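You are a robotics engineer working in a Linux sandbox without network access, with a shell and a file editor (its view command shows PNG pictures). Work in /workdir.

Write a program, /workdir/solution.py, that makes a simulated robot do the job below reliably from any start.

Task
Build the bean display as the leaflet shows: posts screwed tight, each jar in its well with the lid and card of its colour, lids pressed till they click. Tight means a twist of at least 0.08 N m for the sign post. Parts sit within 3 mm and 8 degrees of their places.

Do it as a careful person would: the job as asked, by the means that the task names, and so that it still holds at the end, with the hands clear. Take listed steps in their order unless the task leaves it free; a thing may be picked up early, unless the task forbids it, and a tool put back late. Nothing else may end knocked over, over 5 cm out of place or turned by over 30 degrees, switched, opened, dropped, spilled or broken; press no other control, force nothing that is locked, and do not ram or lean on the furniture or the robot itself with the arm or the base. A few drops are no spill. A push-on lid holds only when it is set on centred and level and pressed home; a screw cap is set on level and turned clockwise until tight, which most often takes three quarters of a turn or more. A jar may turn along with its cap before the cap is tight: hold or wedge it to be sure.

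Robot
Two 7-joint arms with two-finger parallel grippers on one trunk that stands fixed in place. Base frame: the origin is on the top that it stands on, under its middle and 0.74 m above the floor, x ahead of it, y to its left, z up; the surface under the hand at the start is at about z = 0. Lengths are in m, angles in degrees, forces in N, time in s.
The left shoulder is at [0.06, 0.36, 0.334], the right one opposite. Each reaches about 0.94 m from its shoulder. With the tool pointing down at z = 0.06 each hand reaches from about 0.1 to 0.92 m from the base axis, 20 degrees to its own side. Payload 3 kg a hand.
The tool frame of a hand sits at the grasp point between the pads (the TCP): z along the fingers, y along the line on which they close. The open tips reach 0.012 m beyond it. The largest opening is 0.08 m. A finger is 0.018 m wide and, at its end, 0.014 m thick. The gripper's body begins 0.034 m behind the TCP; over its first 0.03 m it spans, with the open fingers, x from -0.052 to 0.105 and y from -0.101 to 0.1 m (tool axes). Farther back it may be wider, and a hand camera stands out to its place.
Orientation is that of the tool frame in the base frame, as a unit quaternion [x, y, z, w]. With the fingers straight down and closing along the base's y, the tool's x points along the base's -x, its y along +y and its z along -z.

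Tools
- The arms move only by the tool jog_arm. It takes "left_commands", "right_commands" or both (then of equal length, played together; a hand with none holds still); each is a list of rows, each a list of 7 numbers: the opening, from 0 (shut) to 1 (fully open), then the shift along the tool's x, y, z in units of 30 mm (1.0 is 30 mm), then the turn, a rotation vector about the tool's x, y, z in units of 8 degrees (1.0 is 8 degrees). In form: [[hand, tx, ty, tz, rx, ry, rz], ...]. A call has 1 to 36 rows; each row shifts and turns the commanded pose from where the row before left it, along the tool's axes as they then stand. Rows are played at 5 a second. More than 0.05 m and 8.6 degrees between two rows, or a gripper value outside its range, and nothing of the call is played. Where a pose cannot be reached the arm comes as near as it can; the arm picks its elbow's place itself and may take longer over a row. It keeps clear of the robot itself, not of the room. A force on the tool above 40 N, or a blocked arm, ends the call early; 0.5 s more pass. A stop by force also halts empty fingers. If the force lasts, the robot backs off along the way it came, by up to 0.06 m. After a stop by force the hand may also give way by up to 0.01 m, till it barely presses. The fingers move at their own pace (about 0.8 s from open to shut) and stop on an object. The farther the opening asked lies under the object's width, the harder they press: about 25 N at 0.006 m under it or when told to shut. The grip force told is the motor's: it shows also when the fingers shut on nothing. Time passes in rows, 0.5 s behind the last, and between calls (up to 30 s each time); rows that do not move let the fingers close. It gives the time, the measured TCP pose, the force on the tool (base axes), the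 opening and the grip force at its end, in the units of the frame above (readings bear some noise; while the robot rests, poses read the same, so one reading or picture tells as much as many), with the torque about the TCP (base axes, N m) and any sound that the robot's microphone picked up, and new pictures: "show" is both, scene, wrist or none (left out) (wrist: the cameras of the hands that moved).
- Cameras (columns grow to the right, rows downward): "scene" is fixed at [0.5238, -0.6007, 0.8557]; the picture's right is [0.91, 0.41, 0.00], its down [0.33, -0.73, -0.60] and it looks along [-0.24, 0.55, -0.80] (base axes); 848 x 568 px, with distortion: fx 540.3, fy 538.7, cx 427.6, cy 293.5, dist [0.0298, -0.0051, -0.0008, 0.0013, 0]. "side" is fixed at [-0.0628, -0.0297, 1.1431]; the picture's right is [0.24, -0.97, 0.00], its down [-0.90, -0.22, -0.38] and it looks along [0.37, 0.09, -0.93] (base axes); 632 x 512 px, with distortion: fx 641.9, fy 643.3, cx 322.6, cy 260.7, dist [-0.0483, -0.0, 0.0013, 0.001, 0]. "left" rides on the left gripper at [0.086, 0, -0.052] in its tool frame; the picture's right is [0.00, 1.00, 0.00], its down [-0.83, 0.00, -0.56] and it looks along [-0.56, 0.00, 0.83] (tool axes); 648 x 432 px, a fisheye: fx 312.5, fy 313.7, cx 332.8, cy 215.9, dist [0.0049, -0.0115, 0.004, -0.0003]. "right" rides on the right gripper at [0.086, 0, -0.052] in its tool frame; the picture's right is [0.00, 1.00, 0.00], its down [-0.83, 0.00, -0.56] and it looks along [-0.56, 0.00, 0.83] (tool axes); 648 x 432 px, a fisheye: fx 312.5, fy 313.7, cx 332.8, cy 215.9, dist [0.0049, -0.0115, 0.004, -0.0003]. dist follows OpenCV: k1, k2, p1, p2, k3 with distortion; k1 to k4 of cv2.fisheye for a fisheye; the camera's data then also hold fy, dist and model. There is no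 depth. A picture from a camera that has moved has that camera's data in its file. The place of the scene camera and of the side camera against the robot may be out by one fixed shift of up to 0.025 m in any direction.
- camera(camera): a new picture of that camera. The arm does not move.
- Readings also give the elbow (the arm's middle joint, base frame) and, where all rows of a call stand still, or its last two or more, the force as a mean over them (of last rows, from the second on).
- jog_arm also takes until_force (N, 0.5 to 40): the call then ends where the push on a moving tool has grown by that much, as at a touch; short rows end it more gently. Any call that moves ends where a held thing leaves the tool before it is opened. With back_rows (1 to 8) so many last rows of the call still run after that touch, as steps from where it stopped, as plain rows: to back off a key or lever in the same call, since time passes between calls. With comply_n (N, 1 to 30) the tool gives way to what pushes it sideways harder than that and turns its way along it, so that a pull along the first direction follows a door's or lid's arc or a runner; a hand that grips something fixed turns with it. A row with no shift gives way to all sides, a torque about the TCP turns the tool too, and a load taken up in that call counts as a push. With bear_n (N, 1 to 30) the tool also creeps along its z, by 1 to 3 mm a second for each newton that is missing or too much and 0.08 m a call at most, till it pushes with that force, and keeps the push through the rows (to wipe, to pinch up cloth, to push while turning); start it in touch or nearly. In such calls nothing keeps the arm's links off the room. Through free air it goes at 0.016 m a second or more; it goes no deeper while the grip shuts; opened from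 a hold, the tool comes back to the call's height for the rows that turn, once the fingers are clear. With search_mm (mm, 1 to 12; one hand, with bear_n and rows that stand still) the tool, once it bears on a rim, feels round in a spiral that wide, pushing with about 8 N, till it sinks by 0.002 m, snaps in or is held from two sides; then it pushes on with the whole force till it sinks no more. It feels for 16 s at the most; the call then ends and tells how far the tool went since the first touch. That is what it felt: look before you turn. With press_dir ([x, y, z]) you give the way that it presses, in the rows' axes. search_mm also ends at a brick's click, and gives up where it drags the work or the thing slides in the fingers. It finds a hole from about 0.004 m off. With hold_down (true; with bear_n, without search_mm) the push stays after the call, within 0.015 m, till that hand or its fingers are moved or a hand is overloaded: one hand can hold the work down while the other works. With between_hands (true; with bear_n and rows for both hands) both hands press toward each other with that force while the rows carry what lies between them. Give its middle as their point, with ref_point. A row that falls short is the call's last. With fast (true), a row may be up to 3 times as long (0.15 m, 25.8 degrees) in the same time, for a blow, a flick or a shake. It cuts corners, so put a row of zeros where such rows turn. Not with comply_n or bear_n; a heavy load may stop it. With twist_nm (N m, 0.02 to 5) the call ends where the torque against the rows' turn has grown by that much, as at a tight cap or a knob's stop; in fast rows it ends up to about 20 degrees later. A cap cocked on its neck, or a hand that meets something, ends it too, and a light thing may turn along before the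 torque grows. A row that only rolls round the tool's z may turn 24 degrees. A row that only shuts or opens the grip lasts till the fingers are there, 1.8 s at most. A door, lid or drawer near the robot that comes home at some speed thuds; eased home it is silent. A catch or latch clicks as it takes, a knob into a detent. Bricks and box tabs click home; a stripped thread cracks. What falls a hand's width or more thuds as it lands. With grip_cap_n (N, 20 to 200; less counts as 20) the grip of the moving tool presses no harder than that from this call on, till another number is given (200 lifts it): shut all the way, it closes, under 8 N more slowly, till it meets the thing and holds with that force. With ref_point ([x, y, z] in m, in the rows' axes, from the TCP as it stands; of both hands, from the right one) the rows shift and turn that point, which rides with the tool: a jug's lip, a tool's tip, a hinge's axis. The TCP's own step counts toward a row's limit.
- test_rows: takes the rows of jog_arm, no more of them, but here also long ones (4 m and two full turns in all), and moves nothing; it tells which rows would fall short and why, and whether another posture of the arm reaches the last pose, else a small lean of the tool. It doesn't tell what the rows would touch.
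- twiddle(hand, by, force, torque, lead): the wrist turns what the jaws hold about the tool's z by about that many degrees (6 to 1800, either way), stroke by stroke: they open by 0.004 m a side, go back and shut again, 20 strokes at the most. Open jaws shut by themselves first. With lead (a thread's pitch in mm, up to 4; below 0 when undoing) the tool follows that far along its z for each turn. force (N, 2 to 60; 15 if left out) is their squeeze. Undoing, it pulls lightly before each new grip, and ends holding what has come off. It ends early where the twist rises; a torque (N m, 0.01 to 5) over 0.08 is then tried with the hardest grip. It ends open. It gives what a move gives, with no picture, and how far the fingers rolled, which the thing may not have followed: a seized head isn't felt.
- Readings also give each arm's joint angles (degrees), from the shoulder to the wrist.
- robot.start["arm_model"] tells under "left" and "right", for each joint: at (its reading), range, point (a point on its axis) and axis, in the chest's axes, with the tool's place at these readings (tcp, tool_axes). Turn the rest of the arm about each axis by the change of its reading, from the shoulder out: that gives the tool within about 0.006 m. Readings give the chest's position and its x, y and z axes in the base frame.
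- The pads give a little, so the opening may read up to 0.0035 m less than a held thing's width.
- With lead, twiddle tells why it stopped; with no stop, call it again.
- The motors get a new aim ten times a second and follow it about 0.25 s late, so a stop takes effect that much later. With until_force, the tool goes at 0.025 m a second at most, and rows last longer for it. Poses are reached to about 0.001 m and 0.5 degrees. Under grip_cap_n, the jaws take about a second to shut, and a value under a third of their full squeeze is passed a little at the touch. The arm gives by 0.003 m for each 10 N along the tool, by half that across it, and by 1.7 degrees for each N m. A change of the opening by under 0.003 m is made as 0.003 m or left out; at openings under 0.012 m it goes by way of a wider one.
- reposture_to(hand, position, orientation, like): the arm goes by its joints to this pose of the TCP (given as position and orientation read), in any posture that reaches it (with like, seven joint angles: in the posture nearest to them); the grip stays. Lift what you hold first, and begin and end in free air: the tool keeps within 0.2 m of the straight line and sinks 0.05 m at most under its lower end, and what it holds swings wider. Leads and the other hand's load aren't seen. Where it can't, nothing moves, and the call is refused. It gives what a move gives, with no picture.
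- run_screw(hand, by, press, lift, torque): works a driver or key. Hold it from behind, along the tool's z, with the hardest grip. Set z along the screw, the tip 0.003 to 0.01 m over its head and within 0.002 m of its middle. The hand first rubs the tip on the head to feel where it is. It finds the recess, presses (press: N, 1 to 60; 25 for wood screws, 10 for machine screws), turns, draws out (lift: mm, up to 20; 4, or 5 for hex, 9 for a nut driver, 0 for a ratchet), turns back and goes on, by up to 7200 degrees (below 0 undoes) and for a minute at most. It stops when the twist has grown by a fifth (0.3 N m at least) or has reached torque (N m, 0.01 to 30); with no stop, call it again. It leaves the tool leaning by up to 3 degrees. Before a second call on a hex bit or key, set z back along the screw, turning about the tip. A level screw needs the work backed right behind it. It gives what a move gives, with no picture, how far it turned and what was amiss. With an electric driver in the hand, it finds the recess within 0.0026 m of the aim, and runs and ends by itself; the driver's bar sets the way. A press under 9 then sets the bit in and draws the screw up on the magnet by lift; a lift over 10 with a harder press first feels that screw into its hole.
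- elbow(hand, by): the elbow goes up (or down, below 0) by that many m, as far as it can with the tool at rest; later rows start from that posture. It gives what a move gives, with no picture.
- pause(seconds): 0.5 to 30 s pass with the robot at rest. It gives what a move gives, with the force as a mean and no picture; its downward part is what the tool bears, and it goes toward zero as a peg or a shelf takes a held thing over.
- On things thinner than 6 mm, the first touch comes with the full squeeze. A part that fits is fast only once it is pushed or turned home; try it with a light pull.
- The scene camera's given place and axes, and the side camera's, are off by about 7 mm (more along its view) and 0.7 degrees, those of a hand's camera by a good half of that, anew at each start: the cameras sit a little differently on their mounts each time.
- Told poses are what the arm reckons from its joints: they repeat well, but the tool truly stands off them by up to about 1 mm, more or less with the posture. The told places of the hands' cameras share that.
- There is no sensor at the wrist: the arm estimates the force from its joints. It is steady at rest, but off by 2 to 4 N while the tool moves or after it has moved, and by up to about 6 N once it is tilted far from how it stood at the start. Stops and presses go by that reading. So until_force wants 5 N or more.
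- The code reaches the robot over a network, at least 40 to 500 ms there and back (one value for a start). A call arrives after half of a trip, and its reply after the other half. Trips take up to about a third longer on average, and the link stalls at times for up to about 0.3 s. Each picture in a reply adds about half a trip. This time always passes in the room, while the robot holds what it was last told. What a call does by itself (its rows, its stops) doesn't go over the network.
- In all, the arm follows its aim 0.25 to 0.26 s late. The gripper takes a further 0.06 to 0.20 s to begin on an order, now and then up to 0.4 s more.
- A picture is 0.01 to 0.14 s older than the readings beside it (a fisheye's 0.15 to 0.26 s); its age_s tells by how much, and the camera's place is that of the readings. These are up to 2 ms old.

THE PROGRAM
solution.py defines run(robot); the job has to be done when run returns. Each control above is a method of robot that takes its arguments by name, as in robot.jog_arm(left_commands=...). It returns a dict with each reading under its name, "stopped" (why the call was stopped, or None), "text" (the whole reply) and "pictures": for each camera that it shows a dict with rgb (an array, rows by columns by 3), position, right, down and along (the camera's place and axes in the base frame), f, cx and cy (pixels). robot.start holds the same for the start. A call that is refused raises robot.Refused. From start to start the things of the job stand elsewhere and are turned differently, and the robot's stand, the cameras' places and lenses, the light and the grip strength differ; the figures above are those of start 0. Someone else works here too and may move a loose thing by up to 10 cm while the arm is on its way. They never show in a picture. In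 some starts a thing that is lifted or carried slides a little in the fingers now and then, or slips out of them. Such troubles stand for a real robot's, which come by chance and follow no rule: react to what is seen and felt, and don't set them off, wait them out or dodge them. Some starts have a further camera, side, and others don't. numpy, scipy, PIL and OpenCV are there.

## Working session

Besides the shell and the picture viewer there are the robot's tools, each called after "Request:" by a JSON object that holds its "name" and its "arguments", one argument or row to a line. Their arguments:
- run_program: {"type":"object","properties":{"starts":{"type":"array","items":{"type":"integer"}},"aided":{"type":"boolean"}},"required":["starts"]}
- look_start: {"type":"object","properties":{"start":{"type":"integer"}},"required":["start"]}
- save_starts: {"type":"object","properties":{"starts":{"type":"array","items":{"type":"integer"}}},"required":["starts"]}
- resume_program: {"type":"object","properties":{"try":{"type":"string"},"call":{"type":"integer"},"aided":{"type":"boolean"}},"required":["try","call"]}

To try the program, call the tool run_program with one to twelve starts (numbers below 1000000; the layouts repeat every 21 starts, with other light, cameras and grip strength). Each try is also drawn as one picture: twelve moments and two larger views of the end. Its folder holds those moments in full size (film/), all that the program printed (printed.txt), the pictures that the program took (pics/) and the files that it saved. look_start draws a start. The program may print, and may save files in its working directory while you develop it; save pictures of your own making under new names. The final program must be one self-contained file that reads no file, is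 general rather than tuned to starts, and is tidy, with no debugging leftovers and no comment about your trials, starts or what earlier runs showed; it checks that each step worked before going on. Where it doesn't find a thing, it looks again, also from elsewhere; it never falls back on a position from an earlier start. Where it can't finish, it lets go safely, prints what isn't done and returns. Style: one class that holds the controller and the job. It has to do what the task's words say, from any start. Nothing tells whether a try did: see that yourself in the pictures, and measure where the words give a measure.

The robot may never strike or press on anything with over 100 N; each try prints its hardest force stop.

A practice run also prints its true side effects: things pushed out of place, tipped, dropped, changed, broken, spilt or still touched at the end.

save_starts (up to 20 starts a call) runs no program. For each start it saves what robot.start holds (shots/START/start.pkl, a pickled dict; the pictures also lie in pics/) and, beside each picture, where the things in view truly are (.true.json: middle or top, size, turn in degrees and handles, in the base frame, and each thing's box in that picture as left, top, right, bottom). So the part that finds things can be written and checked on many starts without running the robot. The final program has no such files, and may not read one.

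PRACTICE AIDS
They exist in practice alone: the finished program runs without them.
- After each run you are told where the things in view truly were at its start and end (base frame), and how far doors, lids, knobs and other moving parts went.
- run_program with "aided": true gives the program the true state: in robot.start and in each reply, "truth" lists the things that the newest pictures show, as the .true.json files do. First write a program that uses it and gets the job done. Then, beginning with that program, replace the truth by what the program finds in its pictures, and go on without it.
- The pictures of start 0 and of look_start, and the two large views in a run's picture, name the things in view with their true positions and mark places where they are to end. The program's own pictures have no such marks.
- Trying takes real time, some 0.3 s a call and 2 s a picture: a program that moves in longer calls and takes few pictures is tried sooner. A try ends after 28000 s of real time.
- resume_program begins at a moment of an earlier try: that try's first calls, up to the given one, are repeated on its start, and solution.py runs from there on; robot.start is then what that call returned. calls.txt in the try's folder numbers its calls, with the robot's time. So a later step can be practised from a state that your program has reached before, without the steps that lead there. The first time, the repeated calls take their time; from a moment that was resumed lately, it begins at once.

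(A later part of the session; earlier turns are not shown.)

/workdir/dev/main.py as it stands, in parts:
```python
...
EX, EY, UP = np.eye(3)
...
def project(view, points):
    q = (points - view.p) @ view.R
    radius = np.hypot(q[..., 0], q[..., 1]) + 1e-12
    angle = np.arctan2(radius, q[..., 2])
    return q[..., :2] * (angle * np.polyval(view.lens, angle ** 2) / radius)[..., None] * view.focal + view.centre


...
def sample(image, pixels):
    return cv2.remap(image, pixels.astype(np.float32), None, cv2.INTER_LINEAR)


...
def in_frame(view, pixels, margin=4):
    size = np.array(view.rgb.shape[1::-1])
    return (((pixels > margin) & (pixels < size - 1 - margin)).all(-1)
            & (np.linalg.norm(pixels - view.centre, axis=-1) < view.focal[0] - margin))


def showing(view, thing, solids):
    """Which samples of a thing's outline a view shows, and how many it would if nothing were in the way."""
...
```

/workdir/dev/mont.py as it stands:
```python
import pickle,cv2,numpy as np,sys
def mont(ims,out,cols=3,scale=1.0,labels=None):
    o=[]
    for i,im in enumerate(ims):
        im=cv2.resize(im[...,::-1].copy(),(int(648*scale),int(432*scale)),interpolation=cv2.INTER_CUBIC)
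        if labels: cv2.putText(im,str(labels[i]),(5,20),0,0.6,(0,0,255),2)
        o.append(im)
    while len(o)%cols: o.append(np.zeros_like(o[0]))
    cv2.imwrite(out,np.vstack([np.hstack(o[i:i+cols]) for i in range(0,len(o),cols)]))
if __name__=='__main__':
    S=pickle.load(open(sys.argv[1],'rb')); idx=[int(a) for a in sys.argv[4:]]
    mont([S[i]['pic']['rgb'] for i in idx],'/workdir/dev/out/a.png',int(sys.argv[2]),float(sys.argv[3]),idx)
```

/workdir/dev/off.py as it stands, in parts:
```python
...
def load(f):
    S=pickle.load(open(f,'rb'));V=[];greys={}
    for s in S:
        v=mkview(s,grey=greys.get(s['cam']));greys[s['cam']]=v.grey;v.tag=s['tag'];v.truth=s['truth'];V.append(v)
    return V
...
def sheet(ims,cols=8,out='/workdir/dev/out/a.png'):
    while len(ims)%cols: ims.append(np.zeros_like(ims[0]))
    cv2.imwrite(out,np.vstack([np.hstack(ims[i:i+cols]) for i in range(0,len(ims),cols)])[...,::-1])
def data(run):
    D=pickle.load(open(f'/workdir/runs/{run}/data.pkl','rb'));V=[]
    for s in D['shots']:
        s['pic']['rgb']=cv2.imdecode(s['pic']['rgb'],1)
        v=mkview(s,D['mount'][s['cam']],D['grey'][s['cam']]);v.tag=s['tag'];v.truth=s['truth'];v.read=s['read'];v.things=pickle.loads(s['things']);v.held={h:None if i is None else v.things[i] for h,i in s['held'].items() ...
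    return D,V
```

```bash
cd /workdir && cat dev/p3_motion.py
```

```text
class BeanDisplay:
    """The controller and the job."""

    def __init__(self, robot):
        self.robot = robot
        self.readings = dict(robot.start)
        self.arms = {hand: arm_from(robot.start, hand) for hand in HANDS}
        self.opening = {hand: FULL_OPENING for hand in HANDS}
        self.aim = {hand: self.pose(hand) for hand in HANDS}
        self.mount = {hand: np.zeros(6) for hand in HANDS}
        self.held = {hand: None for hand in HANDS}
        self.things = []
        self.base = None
        self.order = []
        self.grey = {}
        self.surveyed = False
        self.random = np.random.default_rng(0)

    # ------------------------------------------------------------------------------------ readings

    def call(self, control, **arguments):
        reply = getattr(self.robot, control)(**arguments)
        self.readings.update(reply)
        return reply

    def pose(self, hand):
        return (np.array(self.readings[hand + "_position"]),
                Rotation.from_quat(self.readings[hand + "_orientation"]).as_matrix())

    def joints(self, hand):
        return np.array(self.readings[hand + "_joint angles"])

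    def width(self, hand):
        return self.readings[hand + "_width"]

    def push(self, hand):
        return np.array(self.readings[hand + "_contact_force"])

    # --------------------------------------------------------------------------------- short moves

    def jog(self, hand, rows, **options):
        """Plays rows of (shift in m, turn in degrees) and keeps track of the commanded pose."""
        p, R = self.aim[hand]
        commands = []
        for shift, turn in rows:
            commands.append([float(v) for v in (self.opening[hand] / FULL_OPENING,
                                                *np.divide(shift, 0.03), *np.divide(turn, 8))])
            p, R = p + R @ shift, R @ turn_matrix(turn)
        reply = self.call("jog_arm", **{hand + "_commands": commands}, **options)
        real_p, real_R = self.pose(hand)
        astray = np.linalg.norm(real_p - p) > 0.004 or np.linalg.norm(turn_vector(real_R @ R.T)) > 2
        self.aim[hand] = (real_p, real_R) if reply["stopped"] or astray else (p, R)
        return reply

    def stand(self, hand, rows=1, **options):
        return self.jog(hand, [(np.zeros(3), np.zeros(3))] * rows, **options)

    def move(self, hand, p, R=None, step=0.02, **options):
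        """Moves the tool in a straight line, by at most step a row."""
        p0, R0 = self.aim[hand]
        turn = np.zeros(3) if R is None else turn_vector(R0.T @ R)
        count = int(np.clip(np.ceil(max(np.linalg.norm(p - p0) / step, np.linalg.norm(turn) / 6)), 1, 34))
        rows = [((R0 @ turn_matrix(turn * i / count)).T @ (p - p0) / count, turn / count) for i in range(count)]
        return self.jog(hand, rows, **options)

    def set_opening(self, hand, opening, **options):
        self.opening[hand] = float(np.clip(opening, 0, FULL_OPENING))
        return self.stand(hand, **options)

    # ---------------------------------------------------------------------------------- clearances

    def in_hands(self):
        """The things that the hands hold, brought up to where they now are."""
        for hand, thing in self.held.items():
            if thing is not None:
                p, R = self.pose(hand)
                thing.p, thing.R = p + R @ thing.grip_p, R @ thing.grip_R
        return [thing for thing in self.held.values() if thing is not None]

    def bulks(self, without=(), within=None):
        """The solids of all that stands about, less the given things and those right at a point."""
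        gone = [*without, *self.held.values()]
        return [piece for thing in self.things if not any(thing is other for other in gone)
                for piece in bulk_of(thing) if within is None or distance_to(piece, within) > 0.01]

    def solids(self, without=()):
        """All that an arm must keep off; the wall on the right and the next bench lie by the base."""
        middle = self.base.p[1] if self.base else 0.08
        sides = [solid([0.3, min(middle - 0.72, -0.62) - 0.5, 0.5], [1.5, 0.5, 1]),
                 solid([0.3, middle + 0.74 + 0.5, 0], [1.5, 0.5, 0.35])]
        return ROOM + MAST + sides + self.bulks(without) + ([] if self.surveyed else UNSEEN)

    def load_balls(self, hand, opening=None):
        """The hand and what it holds, in the tool frame."""
        thing = self.held[hand]
        if thing is None:
            return hand_balls(hand, self.opening[hand] if opening is None else opening)
        balls = np.vstack([balls_in(s.centre - s.half, s.centre + s.half, max(s.half.min(), 0.005))
                           for s in BULK[thing.kind]])
        balls[:, :3] = balls[:, :3] @ thing.grip_R.T + thing.grip_p
        return np.vstack([hand_balls(hand, self.width(hand)), balls])

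    def hand_gap(self, balls, p, R, solids):
        return gap_to(solids + FEET, balls[:, :3] @ np.swapaxes(R, 1, 2) + p[:, None], balls[:, 3])

    def arm_gap(self, hand, q, solids, other=True):
        """How clear the links are of the room, and they and the hand of the robot, less a margin."""
        arm = self.arms[hand]
        p, R = tool_pose(arm, q)
        coarse = hand_balls(hand, FULL_OPENING)
        coarse = np.vstack([coarse[coarse[:, 3] > 0.02], [[0, y, -0.005, 0.02] for y in (-0.045, 0, 0.045)]])
        centres = np.concatenate([link_balls(arm, q), coarse[:, :3] @ np.swapaxes(R, 1, 2) + p[:, None]], 1)
        radii = np.r_[arm.balls[:, 3], coarse[:, 3]]
        link = np.r_[arm.link, np.full(len(coarse), 6)]
        upper, lower = link <= 1, link >= 5
        gaps = [gap_to(solids, centres[:, link < 6], radii[link < 6]),
                gap_to(FEET, centres[:, link >= 4], radii[link >= 4]),
                gap_between(centres[:, lower], radii[lower], centres[:, upper], radii[upper])]
        if other is not False:
            mate = self.mate(hand)
            posture = (self.joints(mate) if other is True else other)[None]
            mate_p, mate_R = tool_pose(self.arms[mate], posture)
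            load = self.load_balls(mate)
            load = load[(load[:, 3] > 0.0085) | (np.arange(len(load)) % 12 == 0)]
            others = np.vstack([link_balls(self.arms[mate], posture)[0], load[:, :3] @ mate_R[0].T + mate_p])
            gaps.append(gap_between(centres, radii, others, np.r_[self.arms[mate].balls[:, 3], load[:, 3]]) - 0.02)
        return np.min(gaps, 0) - 0.008

    def posture_gap(self, hand, q, other=True):
        solids = self.solids()
        return np.minimum(self.arm_gap(hand, q, solids, other),
                          self.hand_gap(self.load_balls(hand), *tool_pose(self.arms[hand], q), solids))

    @staticmethod
    def mate(hand):
        return HANDS[1 - HANDS.index(hand)]

    def postures_for(self, hand, p, R, solids, other=False):
        """For each pose the easiest clear posture, and its cost, which is infinite if there is none."""
        arm = self.arms[hand]
        seeds = seed_postures(arm, hand, p, R)
        count = seeds.shape[1]
        q, reached = solve_arm(arm, seeds.reshape(-1, 7), np.repeat(p, count, 0), np.repeat(R, count, 0))
        cost = np.full(len(q), np.inf)
        if reached.any():
            gap = self.arm_gap(hand, q[reached], solids, other)
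            cost[reached] = np.where(gap > 0, strain(arm, q[reached]) + 2 * np.clip(1 - gap / 0.03, 0, 1), np.inf)
        best = cost.reshape(-1, count).argmin(1) + count * np.arange(len(p))
        return q[best], cost[best]

    # ----------------------------------------------------------------------------------- long ways

    def leg(self, hand, a, b):
        """Postures from a to b, close enough to check; what is carried stays upright."""
        arm, thing = self.arms[hand], self.held[hand]
        hops = int(np.ceil(max(1, np.max(np.abs(b - a) / [40, 40, 50, 40, 60, 50, 110]))))
        stops = np.linspace(a, b, hops + 1)
        while True:
            dense = np.concatenate([np.linspace(u, v, 10, endpoint=False) for u, v in zip(stops, stops[1:])])
            if thing is None or lean(tool_pose(arm, dense)[1] @ thing.grip_R).max() < 10 + lean(
                    tool_pose(arm, stops[[0, -1]])[1] @ thing.grip_R).max():
                return stops[1:], dense
            if len(stops) > 9:
                return None
            stops = np.linspace(a, b, 2 * len(stops) - 1)
            p, R = tool_pose(arm, stops[1:-1])
            stops[1:-1] = solve_arm(arm, stops[1:-1], p, levelled(R, thing.grip_R[:, 2]), 12)[0]

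    def way_points(self, hand, start, goal, spread):
        """Postures through which a way may lead: over both ends, between them and at random."""
        arm, thing = self.arms[hand], self.held[hand]
        share = np.r_[0, 0, 0, 1, 1, 1, 0.5, 0.5, 0.5, self.random.random(spread)]
        q = start + share[:, None] * (goal - start)
        p, R = tool_pose(arm, q)
        p[:, 2] += np.r_[[0.06, 0.12, 0.2] * 3, self.random.uniform(0.05, 0.3, spread)]
        p[9:, :2] += self.random.normal([0.05, 0], 0.1, (spread, 2))
        q[9:] += self.random.random((spread, 1)) ** 2 * (FOLDED - q[9:]) * [0.5, 1, 1, 1, 1, 1, 0]
        if thing is not None:
            R = levelled(R, thing.grip_R[:, 2])
        q = solve_arm(arm, q, p, R, 15)[0]
        if thing is not None:
            q = q[lean(tool_pose(arm, q)[1] @ thing.grip_R) < 5]
        return q[self.posture_gap(hand, q) > 0.015] if len(q) else q

    def find_way(self, hand, goal):
        """The stops of a short clear way to a posture, or None."""
        start = self.joints(hand)
        ends = self.posture_gap(hand, np.array([start, goal]))
        for spread, margin in ((0, 0.02), (25, 0.02), (50, 0.012), (80, 0.006)) if ends[1] > 0 else ():
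            nodes = np.vstack([start, goal, self.way_points(hand, start, goal, spread)])
            gaps = self.posture_gap(hand, nodes)
            queue, done = [(0.0, 0.0, 0, 0, [])], set()
            while queue:
                _, length, node, before, stops = heapq.heappop(queue)
                if node in done:
                    continue
                if node != before:
                    leg = self.leg(hand, nodes[before], nodes[node])
                    if leg is None:
                        continue
                    along = np.linspace(0, 1, len(leg[1]), endpoint=False)
                    needed = np.minimum(margin, np.minimum(gaps[before] - 0.003 + 2 * margin * along,
                                                           gaps[node] - 0.003 + 2 * margin * (1 - along)))
                    if (self.posture_gap(hand, leg[1]) < needed).any():
                        continue
                    stops = stops + list(leg[0])
                if node == 1:
                    return stops
                done.add(node)
                for onward in set(range(len(nodes))) - done:
                    so_far = length + np.linalg.norm(nodes[onward] - nodes[node]) + 15
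                    heapq.heappush(queue, (so_far + np.linalg.norm(nodes[onward] - goal), so_far, onward, node, stops))
        return None

    def give_way(self, hand, posture):
        """Folds an arm up where it is farthest from the other, as that stands and in the given posture."""
        choices = np.array([[turn, lift, 0, elbow, 0, 85, 0] for turn in (-60, -35, -10, 20)
                            for lift, elbow in ((-40, 135), (-35, 95))], float)
        mate = self.arms[self.mate(hand)]
        others = link_balls(mate, np.linspace(self.joints(self.mate(hand)), posture, 4)).reshape(-1, 3)
        apart = gap_between(link_balls(self.arms[hand], choices), self.arms[hand].balls[:, 3], others, 0.06)
        clear = self.posture_gap(hand, choices) > 0.03
        for goal in choices[clear][np.argsort(-apart[clear])]:
            stops = [] if np.abs(goal - self.joints(hand)).max() < 10 else self.find_way(hand, goal)
            if stops is not None:
                return self.follow(hand, stops)

    def travel(self, hand, goal):
        """Takes the arm to a posture, with the other arm out of the way; False if there is no way."""
        if np.abs(goal - self.joints(hand)).max() < 1:
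            return True
        mate = self.mate(hand)
        crowded = self.posture_gap(hand, goal[None])[0] < self.posture_gap(hand, goal[None], False)[0] - 0.01
        stops = None if crowded and self.held[mate] is None else self.find_way(hand, goal)
        if stops is None and self.held[mate] is None:
            self.give_way(mate, goal)
            stops = self.find_way(hand, goal)
        if stops is not None:
            self.follow(hand, stops)
        return stops is not None

    def follow(self, hand, stops):
        for q in stops:
            p, R = tool_pose(self.arms[hand], q[None])
            try:
                reply = self.call("reposture_to", hand=hand, position=p[0].tolist(), like=q.tolist(),
                                  orientation=Rotation.from_matrix(R[0]).as_quat().tolist())
            except self.robot.Refused as refusal:
                raise RuntimeError(f"the {hand} arm refused its way: {refusal}")
            self.aim[hand] = self.pose(hand) if reply["stopped"] else (p[0], R[0])
            if reply["stopped"]:
                raise RuntimeError(f"the {hand} arm was stopped on its way: {reply['stopped']}")
```

```bash
cd /workdir && cat dev/p4_look.py dev/e_head.py dev/e_survey.py dev/off.py
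```

```text
    # ------------------------------------------------------------------------------------- looking

    def look(self, hand):
        """A new picture from a hand's camera, taken once the arm has settled."""
        picture = self.stand(hand, 2, show="wrist")["pictures"][hand]
        rgb = picture["rgb"].astype(np.float32)
        if hand not in self.grey:
            tints = rgb[20:280:4, 80:-80:4].reshape(-1, 3) + 1
            self.grey[hand] = np.median(tints / tints[:, 1:2], 0)
        axes = np.array([picture["right"], picture["down"], picture["along"]]).T
        view = Record(hand=hand, rgb=rgb / self.grey[hand], maps={}, told_p=np.array(picture["position"]),
                      told_R=Rotation.from_matrix(axes).as_matrix(), lens=np.r_[picture["dist"][::-1], 1],
                      focal=np.array([picture["f"], picture["fy"]]), centre=np.array([picture["cx"], picture["cy"]]),
                      solids=placed(hand_solids(self.width(hand)), *self.pose(hand))
                      + self.robot_solids(hand, self.joints(hand)))
        return mounted(view, self.mount[hand])

    def robot_solids(self, hand, q):
        """The parts of the robot that may stand in the way of a hand's camera."""
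        mate = self.mate(hand)
        solids = FEET + MAST + placed(hand_solids(self.width(mate)), *self.pose(mate))
        for arm, posture, last in ((self.arms[hand], q, 3), (self.arms[mate], self.joints(mate), 6)):
            solids += [solid(centre, [0.85 * radius] * 3, 0.85 * radius) for centre, radius, link
                       in zip(link_balls(arm, posture[None])[0], arm.balls[:, 3], arm.link) if link <= last]
        return solids

    def look_from(self, hand, eyes, R, target=None, penalty=0.0):
        """The view from the easiest of some camera places that has the target in sight, or None."""
        q, cost = self.postures_for(hand, eyes - R @ CAMERA_AT, R, self.solids())
        usable = np.flatnonzero(cost < 1.6)
        cost = cost + penalty + np.linalg.norm(q - self.joints(hand), axis=1) / 250
        for i in sorted(usable, key=lambda i: cost[i]):
            if self.posture_gap(hand, q[i:i + 1], False)[0] < 0.015:
                continue
            if target is not None and hidden(eyes[i], target[None], FEET + MAST + self.bulks(within=target))[0]:
                continue
            if self.travel(hand, q[i]):
                return self.look(hand)
        return None

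    def look_at(self, hand, target, distance, unlike=(), pitches=(0, 17, 34)):
        """A view of a point, with the camera turned otherwise than in the given views; or None."""
        R = np.array([pointing_down(yaw, pitch) for yaw in range(0, 360, 30) for pitch in pitches])
        along = R @ CAMERA_ALONG
        penalty = sum(3 * np.exp(-((along - view.R[:, 2]) ** 2).sum(1) / 0.15
                                 - ((R[:, :, 1] - view.R[:, 0]) ** 2).sum(1) / 1.5) for view in unlike)
        return self.look_from(hand, target - distance * along, R, target, penalty)

    def look_down(self, hand, x, y, z, pitch):
        return self.look_from(hand, np.array([[x, y, z]]), pointing_down(0, pitch)[None])

    def register(self, view):
        """Shifts a view by what the base shows its place to be off."""
        solids = self.bulks([self.base]) + [piece for thing in self.in_hands() for piece in bulk_of(thing, 0.003)]
        seen = fit([view], self.base, free(0.001, 0.001, 0.0007, 0.15, 0.15, 0.2),
                   reaches(view, self.base.p, 0.003), solids)
        if seen.match > 0.5 and seen.cover > 0.08:
            turn = self.base.R @ seen.R.T
            view.p, view.R = self.base.p + turn @ (view.p - seen.p), turn @ view.R
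        return view

    # ----------------------------------------------------------------------------------- the survey

    def sight_base(self, view, base):
        seen = fit([view], base, free(0.02, 0.02, 0.02, 2, 2, 3), (14, 8, 4, 2.5, 2), [])
        return seen if seen.match > 0.7 and seen.cover > 0.55 else None

    def find_base(self):
        for hand, x, y in (("right", 0.26, -0.02), ("left", 0.26, 0.1), ("right", 0.36, -0.2), ("left", 0.38, 0.0)):
            view = self.look_down(hand, x, y, 0.42, 34)
            seen = view and self.sight_base(view, find_bar([view], "base", "wood", BASE_HALF, BASE_TOP))
            if seen:
                self.base = part("base", seen.p * [1, 1, 0], spin(UP, heading(seen.R)))
                self.things.append(self.base)
                return view
        raise RuntimeError("the base was not found")

    def survey_side(self, hand, views):
        """Adds views of the base from all round and of one side of the table; calibrates the camera on them."""
        side, middle = SIDE[hand], self.base.p[1]
        for _ in range(5):
            view = self.look_at(hand, self.base.p + BASE_TOP * UP, 0.3, [v for v in views if v.hand == hand])
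            views += [view] if view else []
        for place in ((0.18, side * 0.14, 0.34, 34), (0.42, middle + side * 0.08, 0.40, 10),
                      (0.44, middle + side * 0.33, 0.38, 25), (0.26, middle + side * 0.48, 0.36, 34)):
            view = self.look_down(hand, *place)
            views += [view] if view else []
        own = [view for view in views if view.hand == hand]
        sightings = [(view, seen) for view in own if (seen := self.sight_base(view, self.base))]
        if len(sightings) < 3:
            raise RuntimeError(f"the {hand} camera could not be calibrated on the base")
        self.mount[hand], p, R = solve_mount(*zip(*sightings))
        for view in own:
            mounted(view, self.mount[hand])
        return p, R

    def identify(self, views, wanted, found):
        """Adds the wanted parts that the views show to those found, and returns those still wanted."""
        missing = []
        for kind, colour, count in wanted:
            places = [thing for thing in search(views, kind, colour, bulk_of(self.base))
                      if certainty(thing) > (0.7 if kind == "disc" else 0.45)]
            if len(places) < count:
                missing.append((kind, colour, count))
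            else:
                found += places[:count]
        return missing

    def sweep(self):
        """Closer views of the table, spot by spot."""
        for x, y in ((0.47, -0.1), (0.1, 0.15), (0.1, -0.15), (0.35, -0.33), (0.35, 0.33), (0.5, 0.25),
                     (0.15, 0.42), (0.15, -0.42), (0.5, -0.4), (0.5, 0.45)):
            target = np.array([x, self.base.p[1] + y, 0.03])
            views = [self.look_at(hand, target, 0.34, pitches=(5, 17)) for hand in HANDS]
            yield [view for view in views if view]

    def survey(self):
        """Finds the base, calibrates both cameras, finds all the parts and reads the leaflet."""
        for hand in HANDS:
            p = self.aim[hand][0]
            self.move(hand, np.array([min(p[0], 0.5), p[1], max(p[2], 0.33)]), step=0.04)
        views = [self.find_base()]
        poses = [self.survey_side(hand, views) for hand in reversed(HANDS)]
        self.base.p = np.mean([p for p, _ in poses], 0)
        self.base.R = spin(UP, np.mean([heading(R) for _, R in poses]))
        found, further = [], self.sweep()
        missing = self.identify(views, WANTED, found)
        while missing and (more := next(further, None)) is not None:
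            views += more
            missing = self.identify(views, missing, found)
        if missing:
            raise RuntimeError("not found: " + ", ".join(f"{colour or 'a'} {kind}" for kind, colour, _ in missing))
        self.things += [thing for thing in found if thing.kind != "disc"]
        self.read_leaflet([thing for thing in found if thing.kind == "disc"])
        posts, cards = self.all_of("post"), self.all_of("card")
        self.things += [part("holder", *midway(posts, posts[0].p - posts[1].p)),
                        part("rack", *midway(cards, sum(card.R[:, 1] for card in cards)))]
        self.surveyed = True

    def read_leaflet(self, discs):
        """Takes the colours' order, from left to right, and the leaflet's own place from its view from above."""
        discs = sorted(discs, key=lambda disc: -disc.p[1])
        if any(abs(np.linalg.norm(a.p - b.p) - DISC_PITCH) > 0.005 for a, b in zip(discs, discs[1:])):
            raise RuntimeError("the leaflet could not be read")
        self.order = [disc.colour for disc in discs]
        p, R = midway(discs, discs[0].p - discs[-1].p)
        self.things.append(part("leaflet", p - R @ DISCS_AT, R))

    def all_of(self, kind):
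        return [thing for thing in self.things if thing.kind == kind]


import pickle, sys, traceback, time
np.set_printoptions(precision=2,suppress=True,linewidth=200)
class Logged(BeanDisplay):
    def __init__(s,robot):
        super().__init__(robot);s.shots=[];s.n=0
    def call(s,control,**a):
        r=super().call(control,**a);s.n+=1
        if r.get('stopped'): print(f'   [{s.n}] {control} stopped:',r['stopped'])
        snd=[l for l in r['text'].split('\n') if any(w in l for w in('sound','click','thud','crack','heard'))]
        if snd: print(f'   [{s.n}]',snd)
        return r
    def look(s,hand):
        v=super().look(hand);r=s.readings
        pic={**r['pictures'][hand],'rgb':cv2.imencode('.png',r['pictures'][hand]['rgb'])[1]}
        s.in_hands()
        s.shots.append(dict(tag=str(s.n),cam=hand,pic=pic,read={k:x for k,x in r.items() if k not in('pictures','truth','arm_model')},truth=r.get('truth'),things=pickle.dumps(s.things),held={h:(None if t is None else [i for i,u in enumerate(s.things) if u is t][0]) for h,t in s.held.items()}))
        return v
    def state(s): return dict(things=s.things,mount=s.mount,grey=s.grey,order=s.order)
    def dump(s): pickle.dump(dict(shots=s.shots,**s.state()),open('data.pkl','wb'))
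def guarded(robot,f):
    out=sys.stdout;sys.stdout=open('log.txt','w',buffering=1);b=Logged(robot);t0=time.process_time()
    try: f(b)
    except Exception:
        traceback.print_exc(file=sys.stdout);print(traceback.format_exc().strip().split('\n')[-1],file=out)
    b.dump();sys.stdout=out;print(len(b.shots),'pics; cpu',round(time.process_time()-t0))
def run(robot):
    def f(b):
        b.survey()
        print(b.order,b.mount)
        for t in b.things: print(t.kind,t.colour,t.p*1000,round(heading(t.R),1),round(t.match,2),round(t.cover,1))
    guarded(robot,f)
import sys;sys.path.insert(0,'/workdir/dev')
from main import *
import pickle,glob,time
from truth import truth
from mont import mont
np.set_printoptions(precision=2,suppress=True,linewidth=200)
def mkview(s,mount=np.zeros(6),grey=None):
    pic=s['pic'];h=s['cam'];rd=s['read']
    rgb=pic['rgb'].astype(np.float32)
    if grey is None:
        c=rgb[20:280:4,80:570:4].reshape(-1,3)+1;grey=np.median(c/c[:,1:2],0)
    R=Rotation.from_matrix(np.array([pic['right'],pic['down'],pic['along']]).T).as_matrix()
    tp,tR=np.array(rd[h+'_position']),Rotation.from_quat(rd[h+'_orientation']).as_matrix()
    return Record(hand=h,rgb=(rgb/grey).astype(np.float32),p=pic['position']+R@mount[:3],R=R@turn_matrix(mount[3:]),told_p=pic['position'],told_R=R,lens=np.r_[pic['dist'][::-1],1],focal=np.array([pic['f'],pic['fy']]),centre=np.array([pic['cx'],pic['cy']]),maps={},solids=placed(hand_solids(rd[h+'_width']),tp,tR)+FEET+MAST,grey=grey)
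def draw(v,things,solids=[],scale=2,reach=2):
    im=cv2.resize(np.clip(v.rgb,0,255).astype(np.uint8),None,fx=scale,fy=scale,interpolation=cv2.INTER_CUBIC)
    for t in things:
        rows,n=showing(v,t,solids)
        if len(rows)<2: continue
        off,sure,_=find_edges(v,t,rows,reach)
        uv=project(v,OUTLINES[t.kind].point[rows]@t.R.T+t.p)
        for u,o,s in zip(uv,off,sure):
            cv2.circle(im,tuple((((u+.5)*scale-.5)*16).astype(int)),16,(0,255,255) if s>.4 and abs(o)<1.5 else (255,0,255),-1,cv2.LINE_AA,4)
    return im
def rec(kind,p,yaw=0,colour=None): return part(kind,p,spin(UP,yaw),colour)

def load(f):
    S=pickle.load(open(f,'rb'));V=[];greys={}
    for s in S:
        v=mkview(s,grey=greys.get(s['cam']));greys[s['cam']]=v.grey;v.tag=s['tag'];v.truth=s['truth'];V.append(v)
    return V
def calib(V,verbose=False):
    first=[v for v in V if v.tag in('first','survey 2')][0] if V[0].tag!='first' else V[0]
    base=find_bar([first],'base','wood',BASE_HALF,BASE_TOP);out=[]
    for h in HANDS:
        W=[v for v in V if v.hand==h]
        if not W: continue
        G=[fit([v],base,free(.02,.02,.02,2,2,3),(14,8,4,2.5,2),[]) for v in W]
        use=[(v,g) for v,g in zip(W,G) if g.match>.7 and g.cover>.6]
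        m,p,R=solve_mount(*zip(*use))
        for v in W: mounted(v,m)
        res=np.array([fit([v],Record(**{**vars(base),'p':p,'R':R}),free(.003,.003,.003,0,0,1),(3,2),[]).p-p for v,g in use])
        if verbose: print(h,len(use),m[:3]*1000,m[3:],'base',p*1000,heading(R).round(2),'res',res.std(0)*1000)
        out.append((p,R))
    base.p,base.R=np.mean([o[0] for o in out],0),out[0][1]
    return base
FILES=[f for f in sorted(glob.glob('/workdir/runs/00[78]_*/shots.pkl')) if int(f.split('start')[1].split('/')[0]) not in(2,6,7)]
NAMES={'house':'red','highland':'green','filter':'blue','valley':'yellow'}
def truths(st):
    out=[]
    for t in truth(st):
        k=t['name'].split()[-1];out.append((k,NAMES.get(t['name'].split()[0]),np.array(t['centre']),t['yaw']))
    return out
def startof(f): return int(f.split('start')[1].split('/')[0])
def crop(v,t,solids=[],size=None,px=230,z=.03):
    c=project(v,t.p+z*UP);d=np.linalg.norm(v.p-t.p);r=(size or .05)*312/d
    sc=px/(2*r);M=np.array([[sc,0,px/2-c[0]*sc],[0,sc,px/2-c[1]*sc]])
    im=cv2.warpAffine(np.clip(v.rgb*1.3,0,255).astype(np.uint8),M,(px,px),flags=cv2.INTER_CUBIC)
    rows,n=showing(v,t,solids)
    if len(rows)>1:
        off,sure,_=find_edges(v,t,rows,2.5);uv=project(v,OUTLINES[t.kind].point[rows]@t.R.T+t.p)
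        for u,o,s in zip(uv,off,sure):
            cv2.circle(im,tuple(((M@np.r_[u,1])*16).astype(int)),14,(0,255,255) if s>.4 and abs(o)<1.5 else (255,0,255),-1,cv2.LINE_AA,4)
    return im
def sheet(ims,cols=8,out='/workdir/dev/out/a.png'):
    while len(ims)%cols: ims.append(np.zeros_like(ims[0]))
    cv2.imwrite(out,np.vstack([np.hstack(ims[i:i+cols]) for i in range(0,len(ims),cols)])[...,::-1])
def data(run):
    D=pickle.load(open(f'/workdir/runs/{run}/data.pkl','rb'));V=[]
    for s in D['shots']:
        s['pic']['rgb']=cv2.imdecode(s['pic']['rgb'],1)
        v=mkview(s,D['mount'][s['cam']],D['grey'][s['cam']]);v.tag=s['tag'];v.truth=s['truth'];v.read=s['read'];v.things=pickle.loads(s['things']);v.held={h:None if i is None else v.things[i] for h,i in s['held'].items()};V.append(v)
    return D,V
```

View /workdir/start0/pics/000_scene.png

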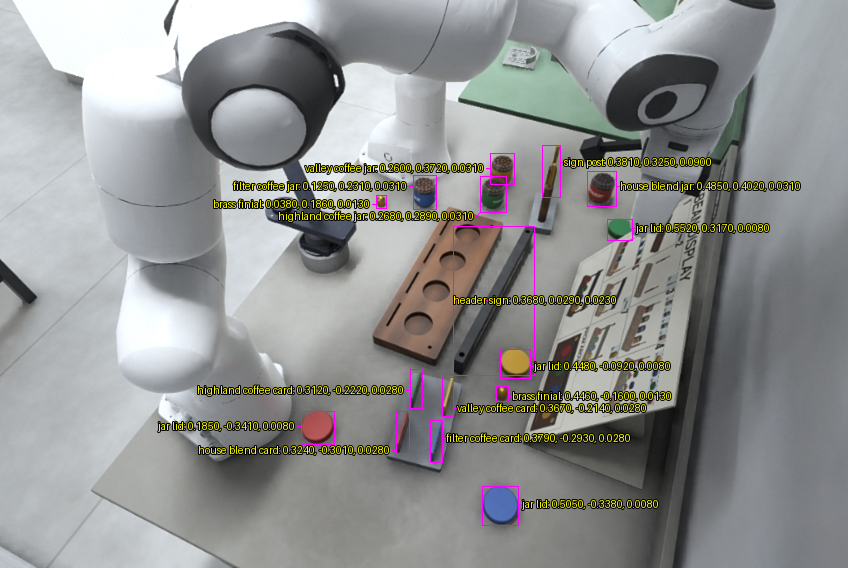

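```bash
cd /workdir && cat runs/009_start2/log.txt && cat runs/009_start2/calls.txt | cut -c1-200 | head -30 && cat dev/truth.py && python3 -c "
import json
d=json.load(open('shots/0/pics/000_side.true.json')) if False else None
import glob
print(glob.glob('shots/0/pics/*'))
print(open(glob.glob('shots/0/pics/*scene*true.json')[0]).read()[:2500])
"
```

```text
['red', 'green', 'blue', 'yellow'] {'left': array([ 0.  ,  0.  , -0.01,  0.1 ,  0.08, -0.13]), 'right': array([-0.  ,  0.  ,  0.  , -0.11,  0.09, -0.28])}
base None [ 254.5  -170.77    0.34] -0.0 0.0 0.0
post None [314.37 158.07  18.  ] 0.0 0.79 6.8
post None [315.06  97.74  18.  ] 0.0 0.72 8.5
finial None [424.77  44.96   0.  ] 0.0 0.95 10.5
finial None [ 418.46 -268.64    0.  ] 0.0 0.92 14.8
sign None [ 367.23 -161.69    0.  ] -1.3 0.75 15.0
jar red [508.94 157.75   0.  ] 0.0 0.87 6.4
jar green [ 63.54 108.42   0.  ] 0.0 0.63 8.7
jar blue [412.17 145.53   0.  ] 0.0 0.9 6.2
jar yellow [148.35  73.72   0.  ] 0.0 0.86 7.6
lid red [ 139.05 -529.61    0.  ] 0.0 0.96 5.1
lid green [439.65 -98.38   0.  ] 0.0 0.94 14.9
lid blue [ 456.65 -419.85    0.  ] 0.0 0.93 6.0
lid yellow [ 462.16 -506.09    0.  ] 0.0 0.93 6.6
card red [ 297.67 -504.93    5.  ] 14.9 0.82 7.6
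card green [ 277.02 -427.81    5.  ] 15.0 0.9 10.7
card blue [ 351.39 -490.65    5.  ] 14.4 0.86 8.4
card yellow [ 330.76 -413.62    5.  ] 14.8 0.87 12.0
leaflet None [ 486.02 -146.35    0.  ] -1.5 0.0 0.0
holder None [314.72 127.9    0.  ] 0.7 0.0 0.0
rack None [ 314.21 -459.25    0.  ] 14.8 0.0 0.0
1 1.4 s jog_arm
2 2.7 s jog_arm
3 5.4 s reposture_to
4 7.2 s reposture_to
5 8.3 s jog_arm
6 12.2 s reposture_to
7 15.4 s reposture_to
8 16.5 s jog_arm
9 18.9 s reposture_to
10 21.2 s reposture_to
11 22.2 s jog_arm
12 25.0 s reposture_to
13 27.6 s reposture_to
14 28.6 s jog_arm
15 31.9 s reposture_to
16 33.0 s jog_arm
17 36.1 s reposture_to
18 37.2 s jog_arm
19 39.0 s reposture_to
20 40.0 s jog_arm
21 41.9 s reposture_to
22 42.9 s jog_arm
23 45.4 s reposture_to
24 47.1 s jog_arm
25 49.1 s reposture_to
26 50.2 s jog_arm
27 53.0 s reposture_to
28 55.3 s reposture_to
29 58.0 s reposture_to
30 60.7 s reposture_to
import json,glob,numpy as np
def truth(s):
    out=[]
    for f in glob.glob(f'/workdir/shots/{s}/pics/*.true.json'):
        for t in json.load(open(f))['things']:
            if not any(o['name']==t['name'] and np.allclose(o['centre'],t['centre'],atol=.002) for o in out): out.append(t)
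    return out
if __name__=='__main__':
    names={}
    for s in range(40):
        for t in truth(s):
            names.setdefault(t['name'],[]).append((s,t))
    for n,l in names.items():
        c=np.array([t['centre'] for s,t in l]); y=np.array([t['yaw'] for s,t in l]); sz=np.array([t['size'] for s,t in l])
        print(n,len(l),c.min(0),c.max(0),y.min(),y.max(),sz.min(0),sz.max(0))
    for s in (0,21,1,22):
        print(s)
        for t in sorted(truth(s),key=lambda t:t['name']): print('  ',t['name'],t['centre'],t['yaw'])
['shots/0/pics/000_scene.png', 'shots/0/pics/000_left.json', 'shots/0/pics/000_left.png', 'shots/0/pics/000_side.true.json', 'shots/0/pics/000_scene.json', 'shots/0/pics/000_scene.true.json', 'shots/0/pics/000_right.true.json', 'shots/0/pics/000_right.png', 'shots/0/pics/000_left.true.json', 'shots/0/pics/000_side.json', 'shots/0/pics/000_right.json', 'shots/0/pics/000_side.png']
{"time_s": 0.0, "things": [{"name": "house blend jar", "centre": [0.485, 0.402, 0.031], "size": [0.051, 0.051, 0.062], "yaw": -29.0, "tilt": 0, "foot_top_z": [0.0, 0.062], "box": [587, 171, 616, 206]}, {"name": "house blend card", "centre": [0.324, -0.301, 0.028], "size": [0.056, 0.004, 0.046], "yaw": -81.0, "tilt": 0, "foot_top_z": [0.005, 0.051], "box": [396, 411, 409, 453]}, {"name": "highland coffee jar", "centre": [0.268, 0.289, 0.031], "size": [0.051, 0.051, 0.062], "yaw": -107.0, "tilt": 0, "foot_top_z": [0.0, 0.062], "box": [480, 176, 506, 212]}, {"name": "highland coffee card", "centre": [0.312, -0.222, 0.028], "size": [0.056, 0.004, 0.046], "yaw": -81.0, "tilt": 0, "foot_top_z": [0.005, 0.051], "box": [410, 369, 422, 408]}, {"name": "filter coffee jar", "centre": [0.125, 0.231, 0.031], "size": [0.051, 0.051, 0.062], "yaw": 135.0, "tilt": 0, "foot_top_z": [0.0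, 0.062], "box": [413, 175, 436, 209]}, {"name": "filter coffee card", "centre": [0.379, -0.293, 0.028], "size": [0.056, 0.004, 0.046], "yaw": -81.0, "tilt": 0, "foot_top_z": [0.005, 0.051], "box": [430, 420, 442, 462]}, {"name": "valley coffee jar", "centre": [0.26, 0.372, 0.031], "size": [0.051, 0.051, 0.062], "yaw": 139.0, "tilt": 0, "foot_top_z": [0.0, 0.062], "box": [490, 153, 514, 184]}, {"name": "valley coffee card", "centre": [0.367, -0.214, 0.028], "size": [0.056, 0.004, 0.046], "yaw": -81.0, "tilt": 0, "foot_top_z": [0.005, 0.051], "box": [442, 377, 453, 416]}, {"name": "brass finial", "centre": [0.446, -0.16, 0.013], "size": [0.02, 0.02, 0.026], "yaw": 174.0, "tilt": 0, "foot_top_z": [0.0, 0.026], "box": [496, 386, 508, 401]}, {"name": "brass finial", "centre": [0.038, 0.186, 0.013], "size": [0.02, 0.02, 0.026], "yaw": 157.0, "tilt": 0, "foot_top_z": [0.0, 0.026], "box": [376, 195, 386, 208]}, {"name": "header sign", "centre": [0.368, 0.029, 0.023], "size": [0.36, 0.018, 0.045], "yaw": -93.0, "tilt": 0, "foot_top_z": [0.0, 0.045], "box": [453, 226, 534, 375]}, {"name": "jar lid", "centre": [0.185, -0.341, 0.008], "size": [0.052, 0.052, 0.015], "yaw": 98.0, "tilt": 0, "foot_top_z": [0.0, 0.015], "box": [301, 411, 334, 444]}, {"name": "jar lid", "centre": [0.552, 0.317, 0.008], "size": [0.052, 0.052, 0.015], "yaw": 25.0, "tilt": 0, "foot_top_z": [0.0, 0.015], "box": [607, 219, 632, 240]}, {"name": "jar lid", "centre": [0.505, -0.338, 0.008], "size": [0.052, 0.052, 0.015], "yaw": -21.0, "tilt": 0, "foot_top_z": [0.0, 0.015], "box": [482, 486, 518, 525]}, {"name": "jar lid", "centre": 
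```

```bash
cd /workdir && python3 dev/truth.py | head -14 && cat > dev/t.py <<'E'
from off import *
D,V=data('009_start2')
ims=[]
for k,c in (('card','red'),('card','yellow'),('jar','red'),('jar','blue')):
    t=[t for t in D['things'] if t.kind==k and t.colour==c][0]
    W=sorted([v for v in V if len(showing(v,t,[])[0])>10],key=lambda v:np.linalg.norm(v.p-t.p))[:6]
    for v in W:
        c0=project(v,t.p+.03*UP);d=np.linalg.norm(v.p-t.p);r=.045*312/d;px=220;sc=px/(2*r)
        M=np.array([[sc,0,px/2-c0[0]*sc],[0,sc,px/2-c0[1]*sc]])
        im=cv2.warpAffine(np.clip(v.rgb*1.3,0,255).astype(np.uint8),M,(px,px),flags=cv2.INTER_CUBIC)
        a=np.degrees(np.arctan2(*(v.p-t.p)[1::-1]))
        cv2.putText(im,f'{a:.0f}',(3,15),0,.5,(255,255,255));ims.append(im)
    while len(ims)%6: ims.append(np.zeros((220,220,3),np.uint8))
sheet(ims,6)
E
python3 dev/t.py
```

```text
house blend jar 40 [ 0.046 -0.194  0.031] [0.51  0.442 0.031] -170.0 146.0 [0.051 0.051 0.062] [0.051 0.051 0.062]
house blend card 40 [ 0.25  -0.543  0.028] [ 0.382 -0.192  0.028] -105.0 -63.0 [0.056 0.004 0.046] [0.056 0.004 0.046]
highland coffee jar 40 [ 0.011 -0.207  0.031] [0.542 0.549 0.031] -177.0 179.0 [0.051 0.051 0.062] [0.051 0.051 0.062]
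highland coffee card 40 [ 0.255 -0.472  0.028] [ 0.403 -0.112  0.028] -105.0 -63.0 [0.056 0.004 0.046] [0.056 0.004 0.046]
filter coffee jar 40 [ 0.032 -0.105  0.031] [0.532 0.567 0.031] -180.0 164.0 [0.051 0.051 0.062] [0.051 0.051 0.062]
filter coffee card 40 [ 0.306 -0.524  0.028] [ 0.436 -0.195  0.028] -105.0 -63.0 [0.056 0.004 0.046] [0.056 0.004 0.046]
valley coffee jar 40 [0.008 0.053 0.031] [0.591 0.524 0.031] -145.0 179.0 [0.051 0.051 0.062] [0.051 0.051 0.062]
valley coffee card 40 [ 0.311 -0.447  0.028] [ 0.457 -0.115  0.028] -105.0 -63.0 [0.056 0.004 0.046] [0.056 0.004 0.046]
brass finial 80 [ 0.038 -0.398  0.013] [0.535 0.46  0.013] -172.0 179.0 [0.02  0.02  0.026] [0.02  0.02  0.026]
header sign 40 [ 0.314 -0.192  0.023] [0.387 0.128 0.023] -96.0 -83.0 [0.36  0.018 0.045] [0.36  0.018 0.045]
jar lid 160 [ 0.035 -0.622  0.008] [0.564 0.317 0.008] -177.0 176.0 [0.052 0.052 0.015] [0.052 0.052 0.015]
sign post 40 [0.262 0.057 0.09 ] [0.453 0.461 0.09 ] -111.0 -56.0 [0.018 0.018 0.163] [0.018 0.018 0.163]
0
   brass finial [0.446, -0.16, 0.013] 174.0
```

View /workdir/dev/out/a.png

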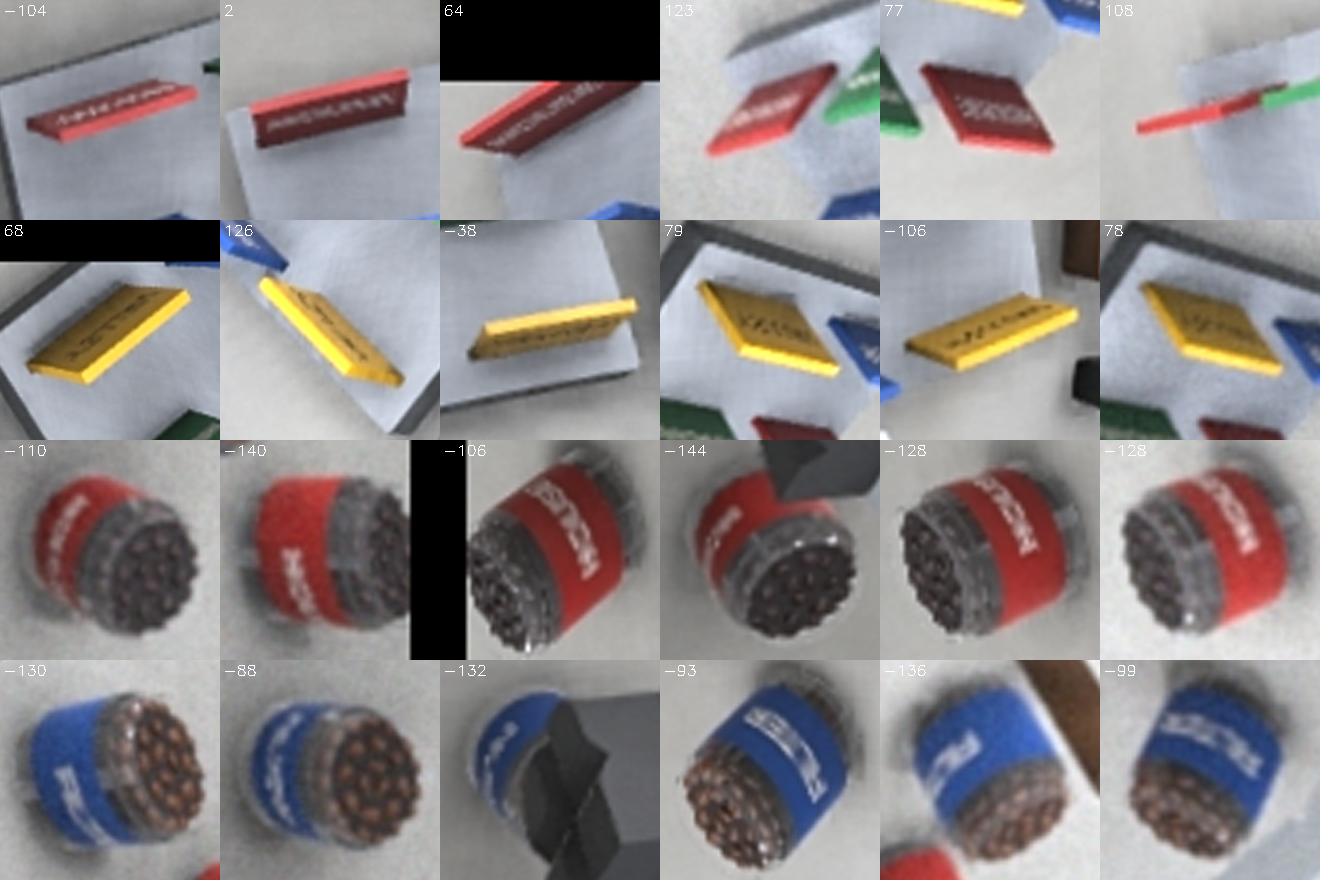

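```bash
cd /workdir && ls runs/ dev/out | head -80; cat > dev/t.py <<'E'
from off import *
import os
best=[]
for f in sorted(glob.glob('/workdir/runs/00[3-6]_*/pics/*.png'))[:0]: print(f)
D,V=data('009_start2')
t=[t for t in D['things'] if t.kind=='leaflet'][0]
c=t.p+t.R@[.08,0,.13]
W=sorted([v for v in V if in_frame(v,project(v,c[None]),80)[0]],key=lambda v:np.linalg.norm(v.p-c))
print([(v.tag,round(np.linalg.norm(v.p-c),2)) for v in W])
ims=[]
up=t.R@[np.sin(np.radians(33)),0,np.cos(np.radians(33))]
g=np.mgrid[0:600,0:850]
P=t.p+(600-g[0])[...,None]*.0005*up+(425-g[1])[...,None]*.0005*t.R[:,1]+[0,0,.006]
for v in W[:2]:
    ims.append(np.clip(sample(v.rgb,project(v,P)),0,255).astype(np.uint8))
sheet(ims,2)
E
python3 dev/t.py
```

```text
dev/out:
a.png
b.png
m1.png
m2.png
m3.png
pnp.pkl

runs/:
003_start0
004_start0
004_start13
004_start18
005_start0
006_start0
007_start0
007_start15
008_start1
008_start10
008_start2
008_start3
008_start4
008_start5
008_start6
008_start7
008_start8
008_start9
009_start11
009_start2
[('52', np.float64(0.32)), ('22', np.float64(0.32))]
```

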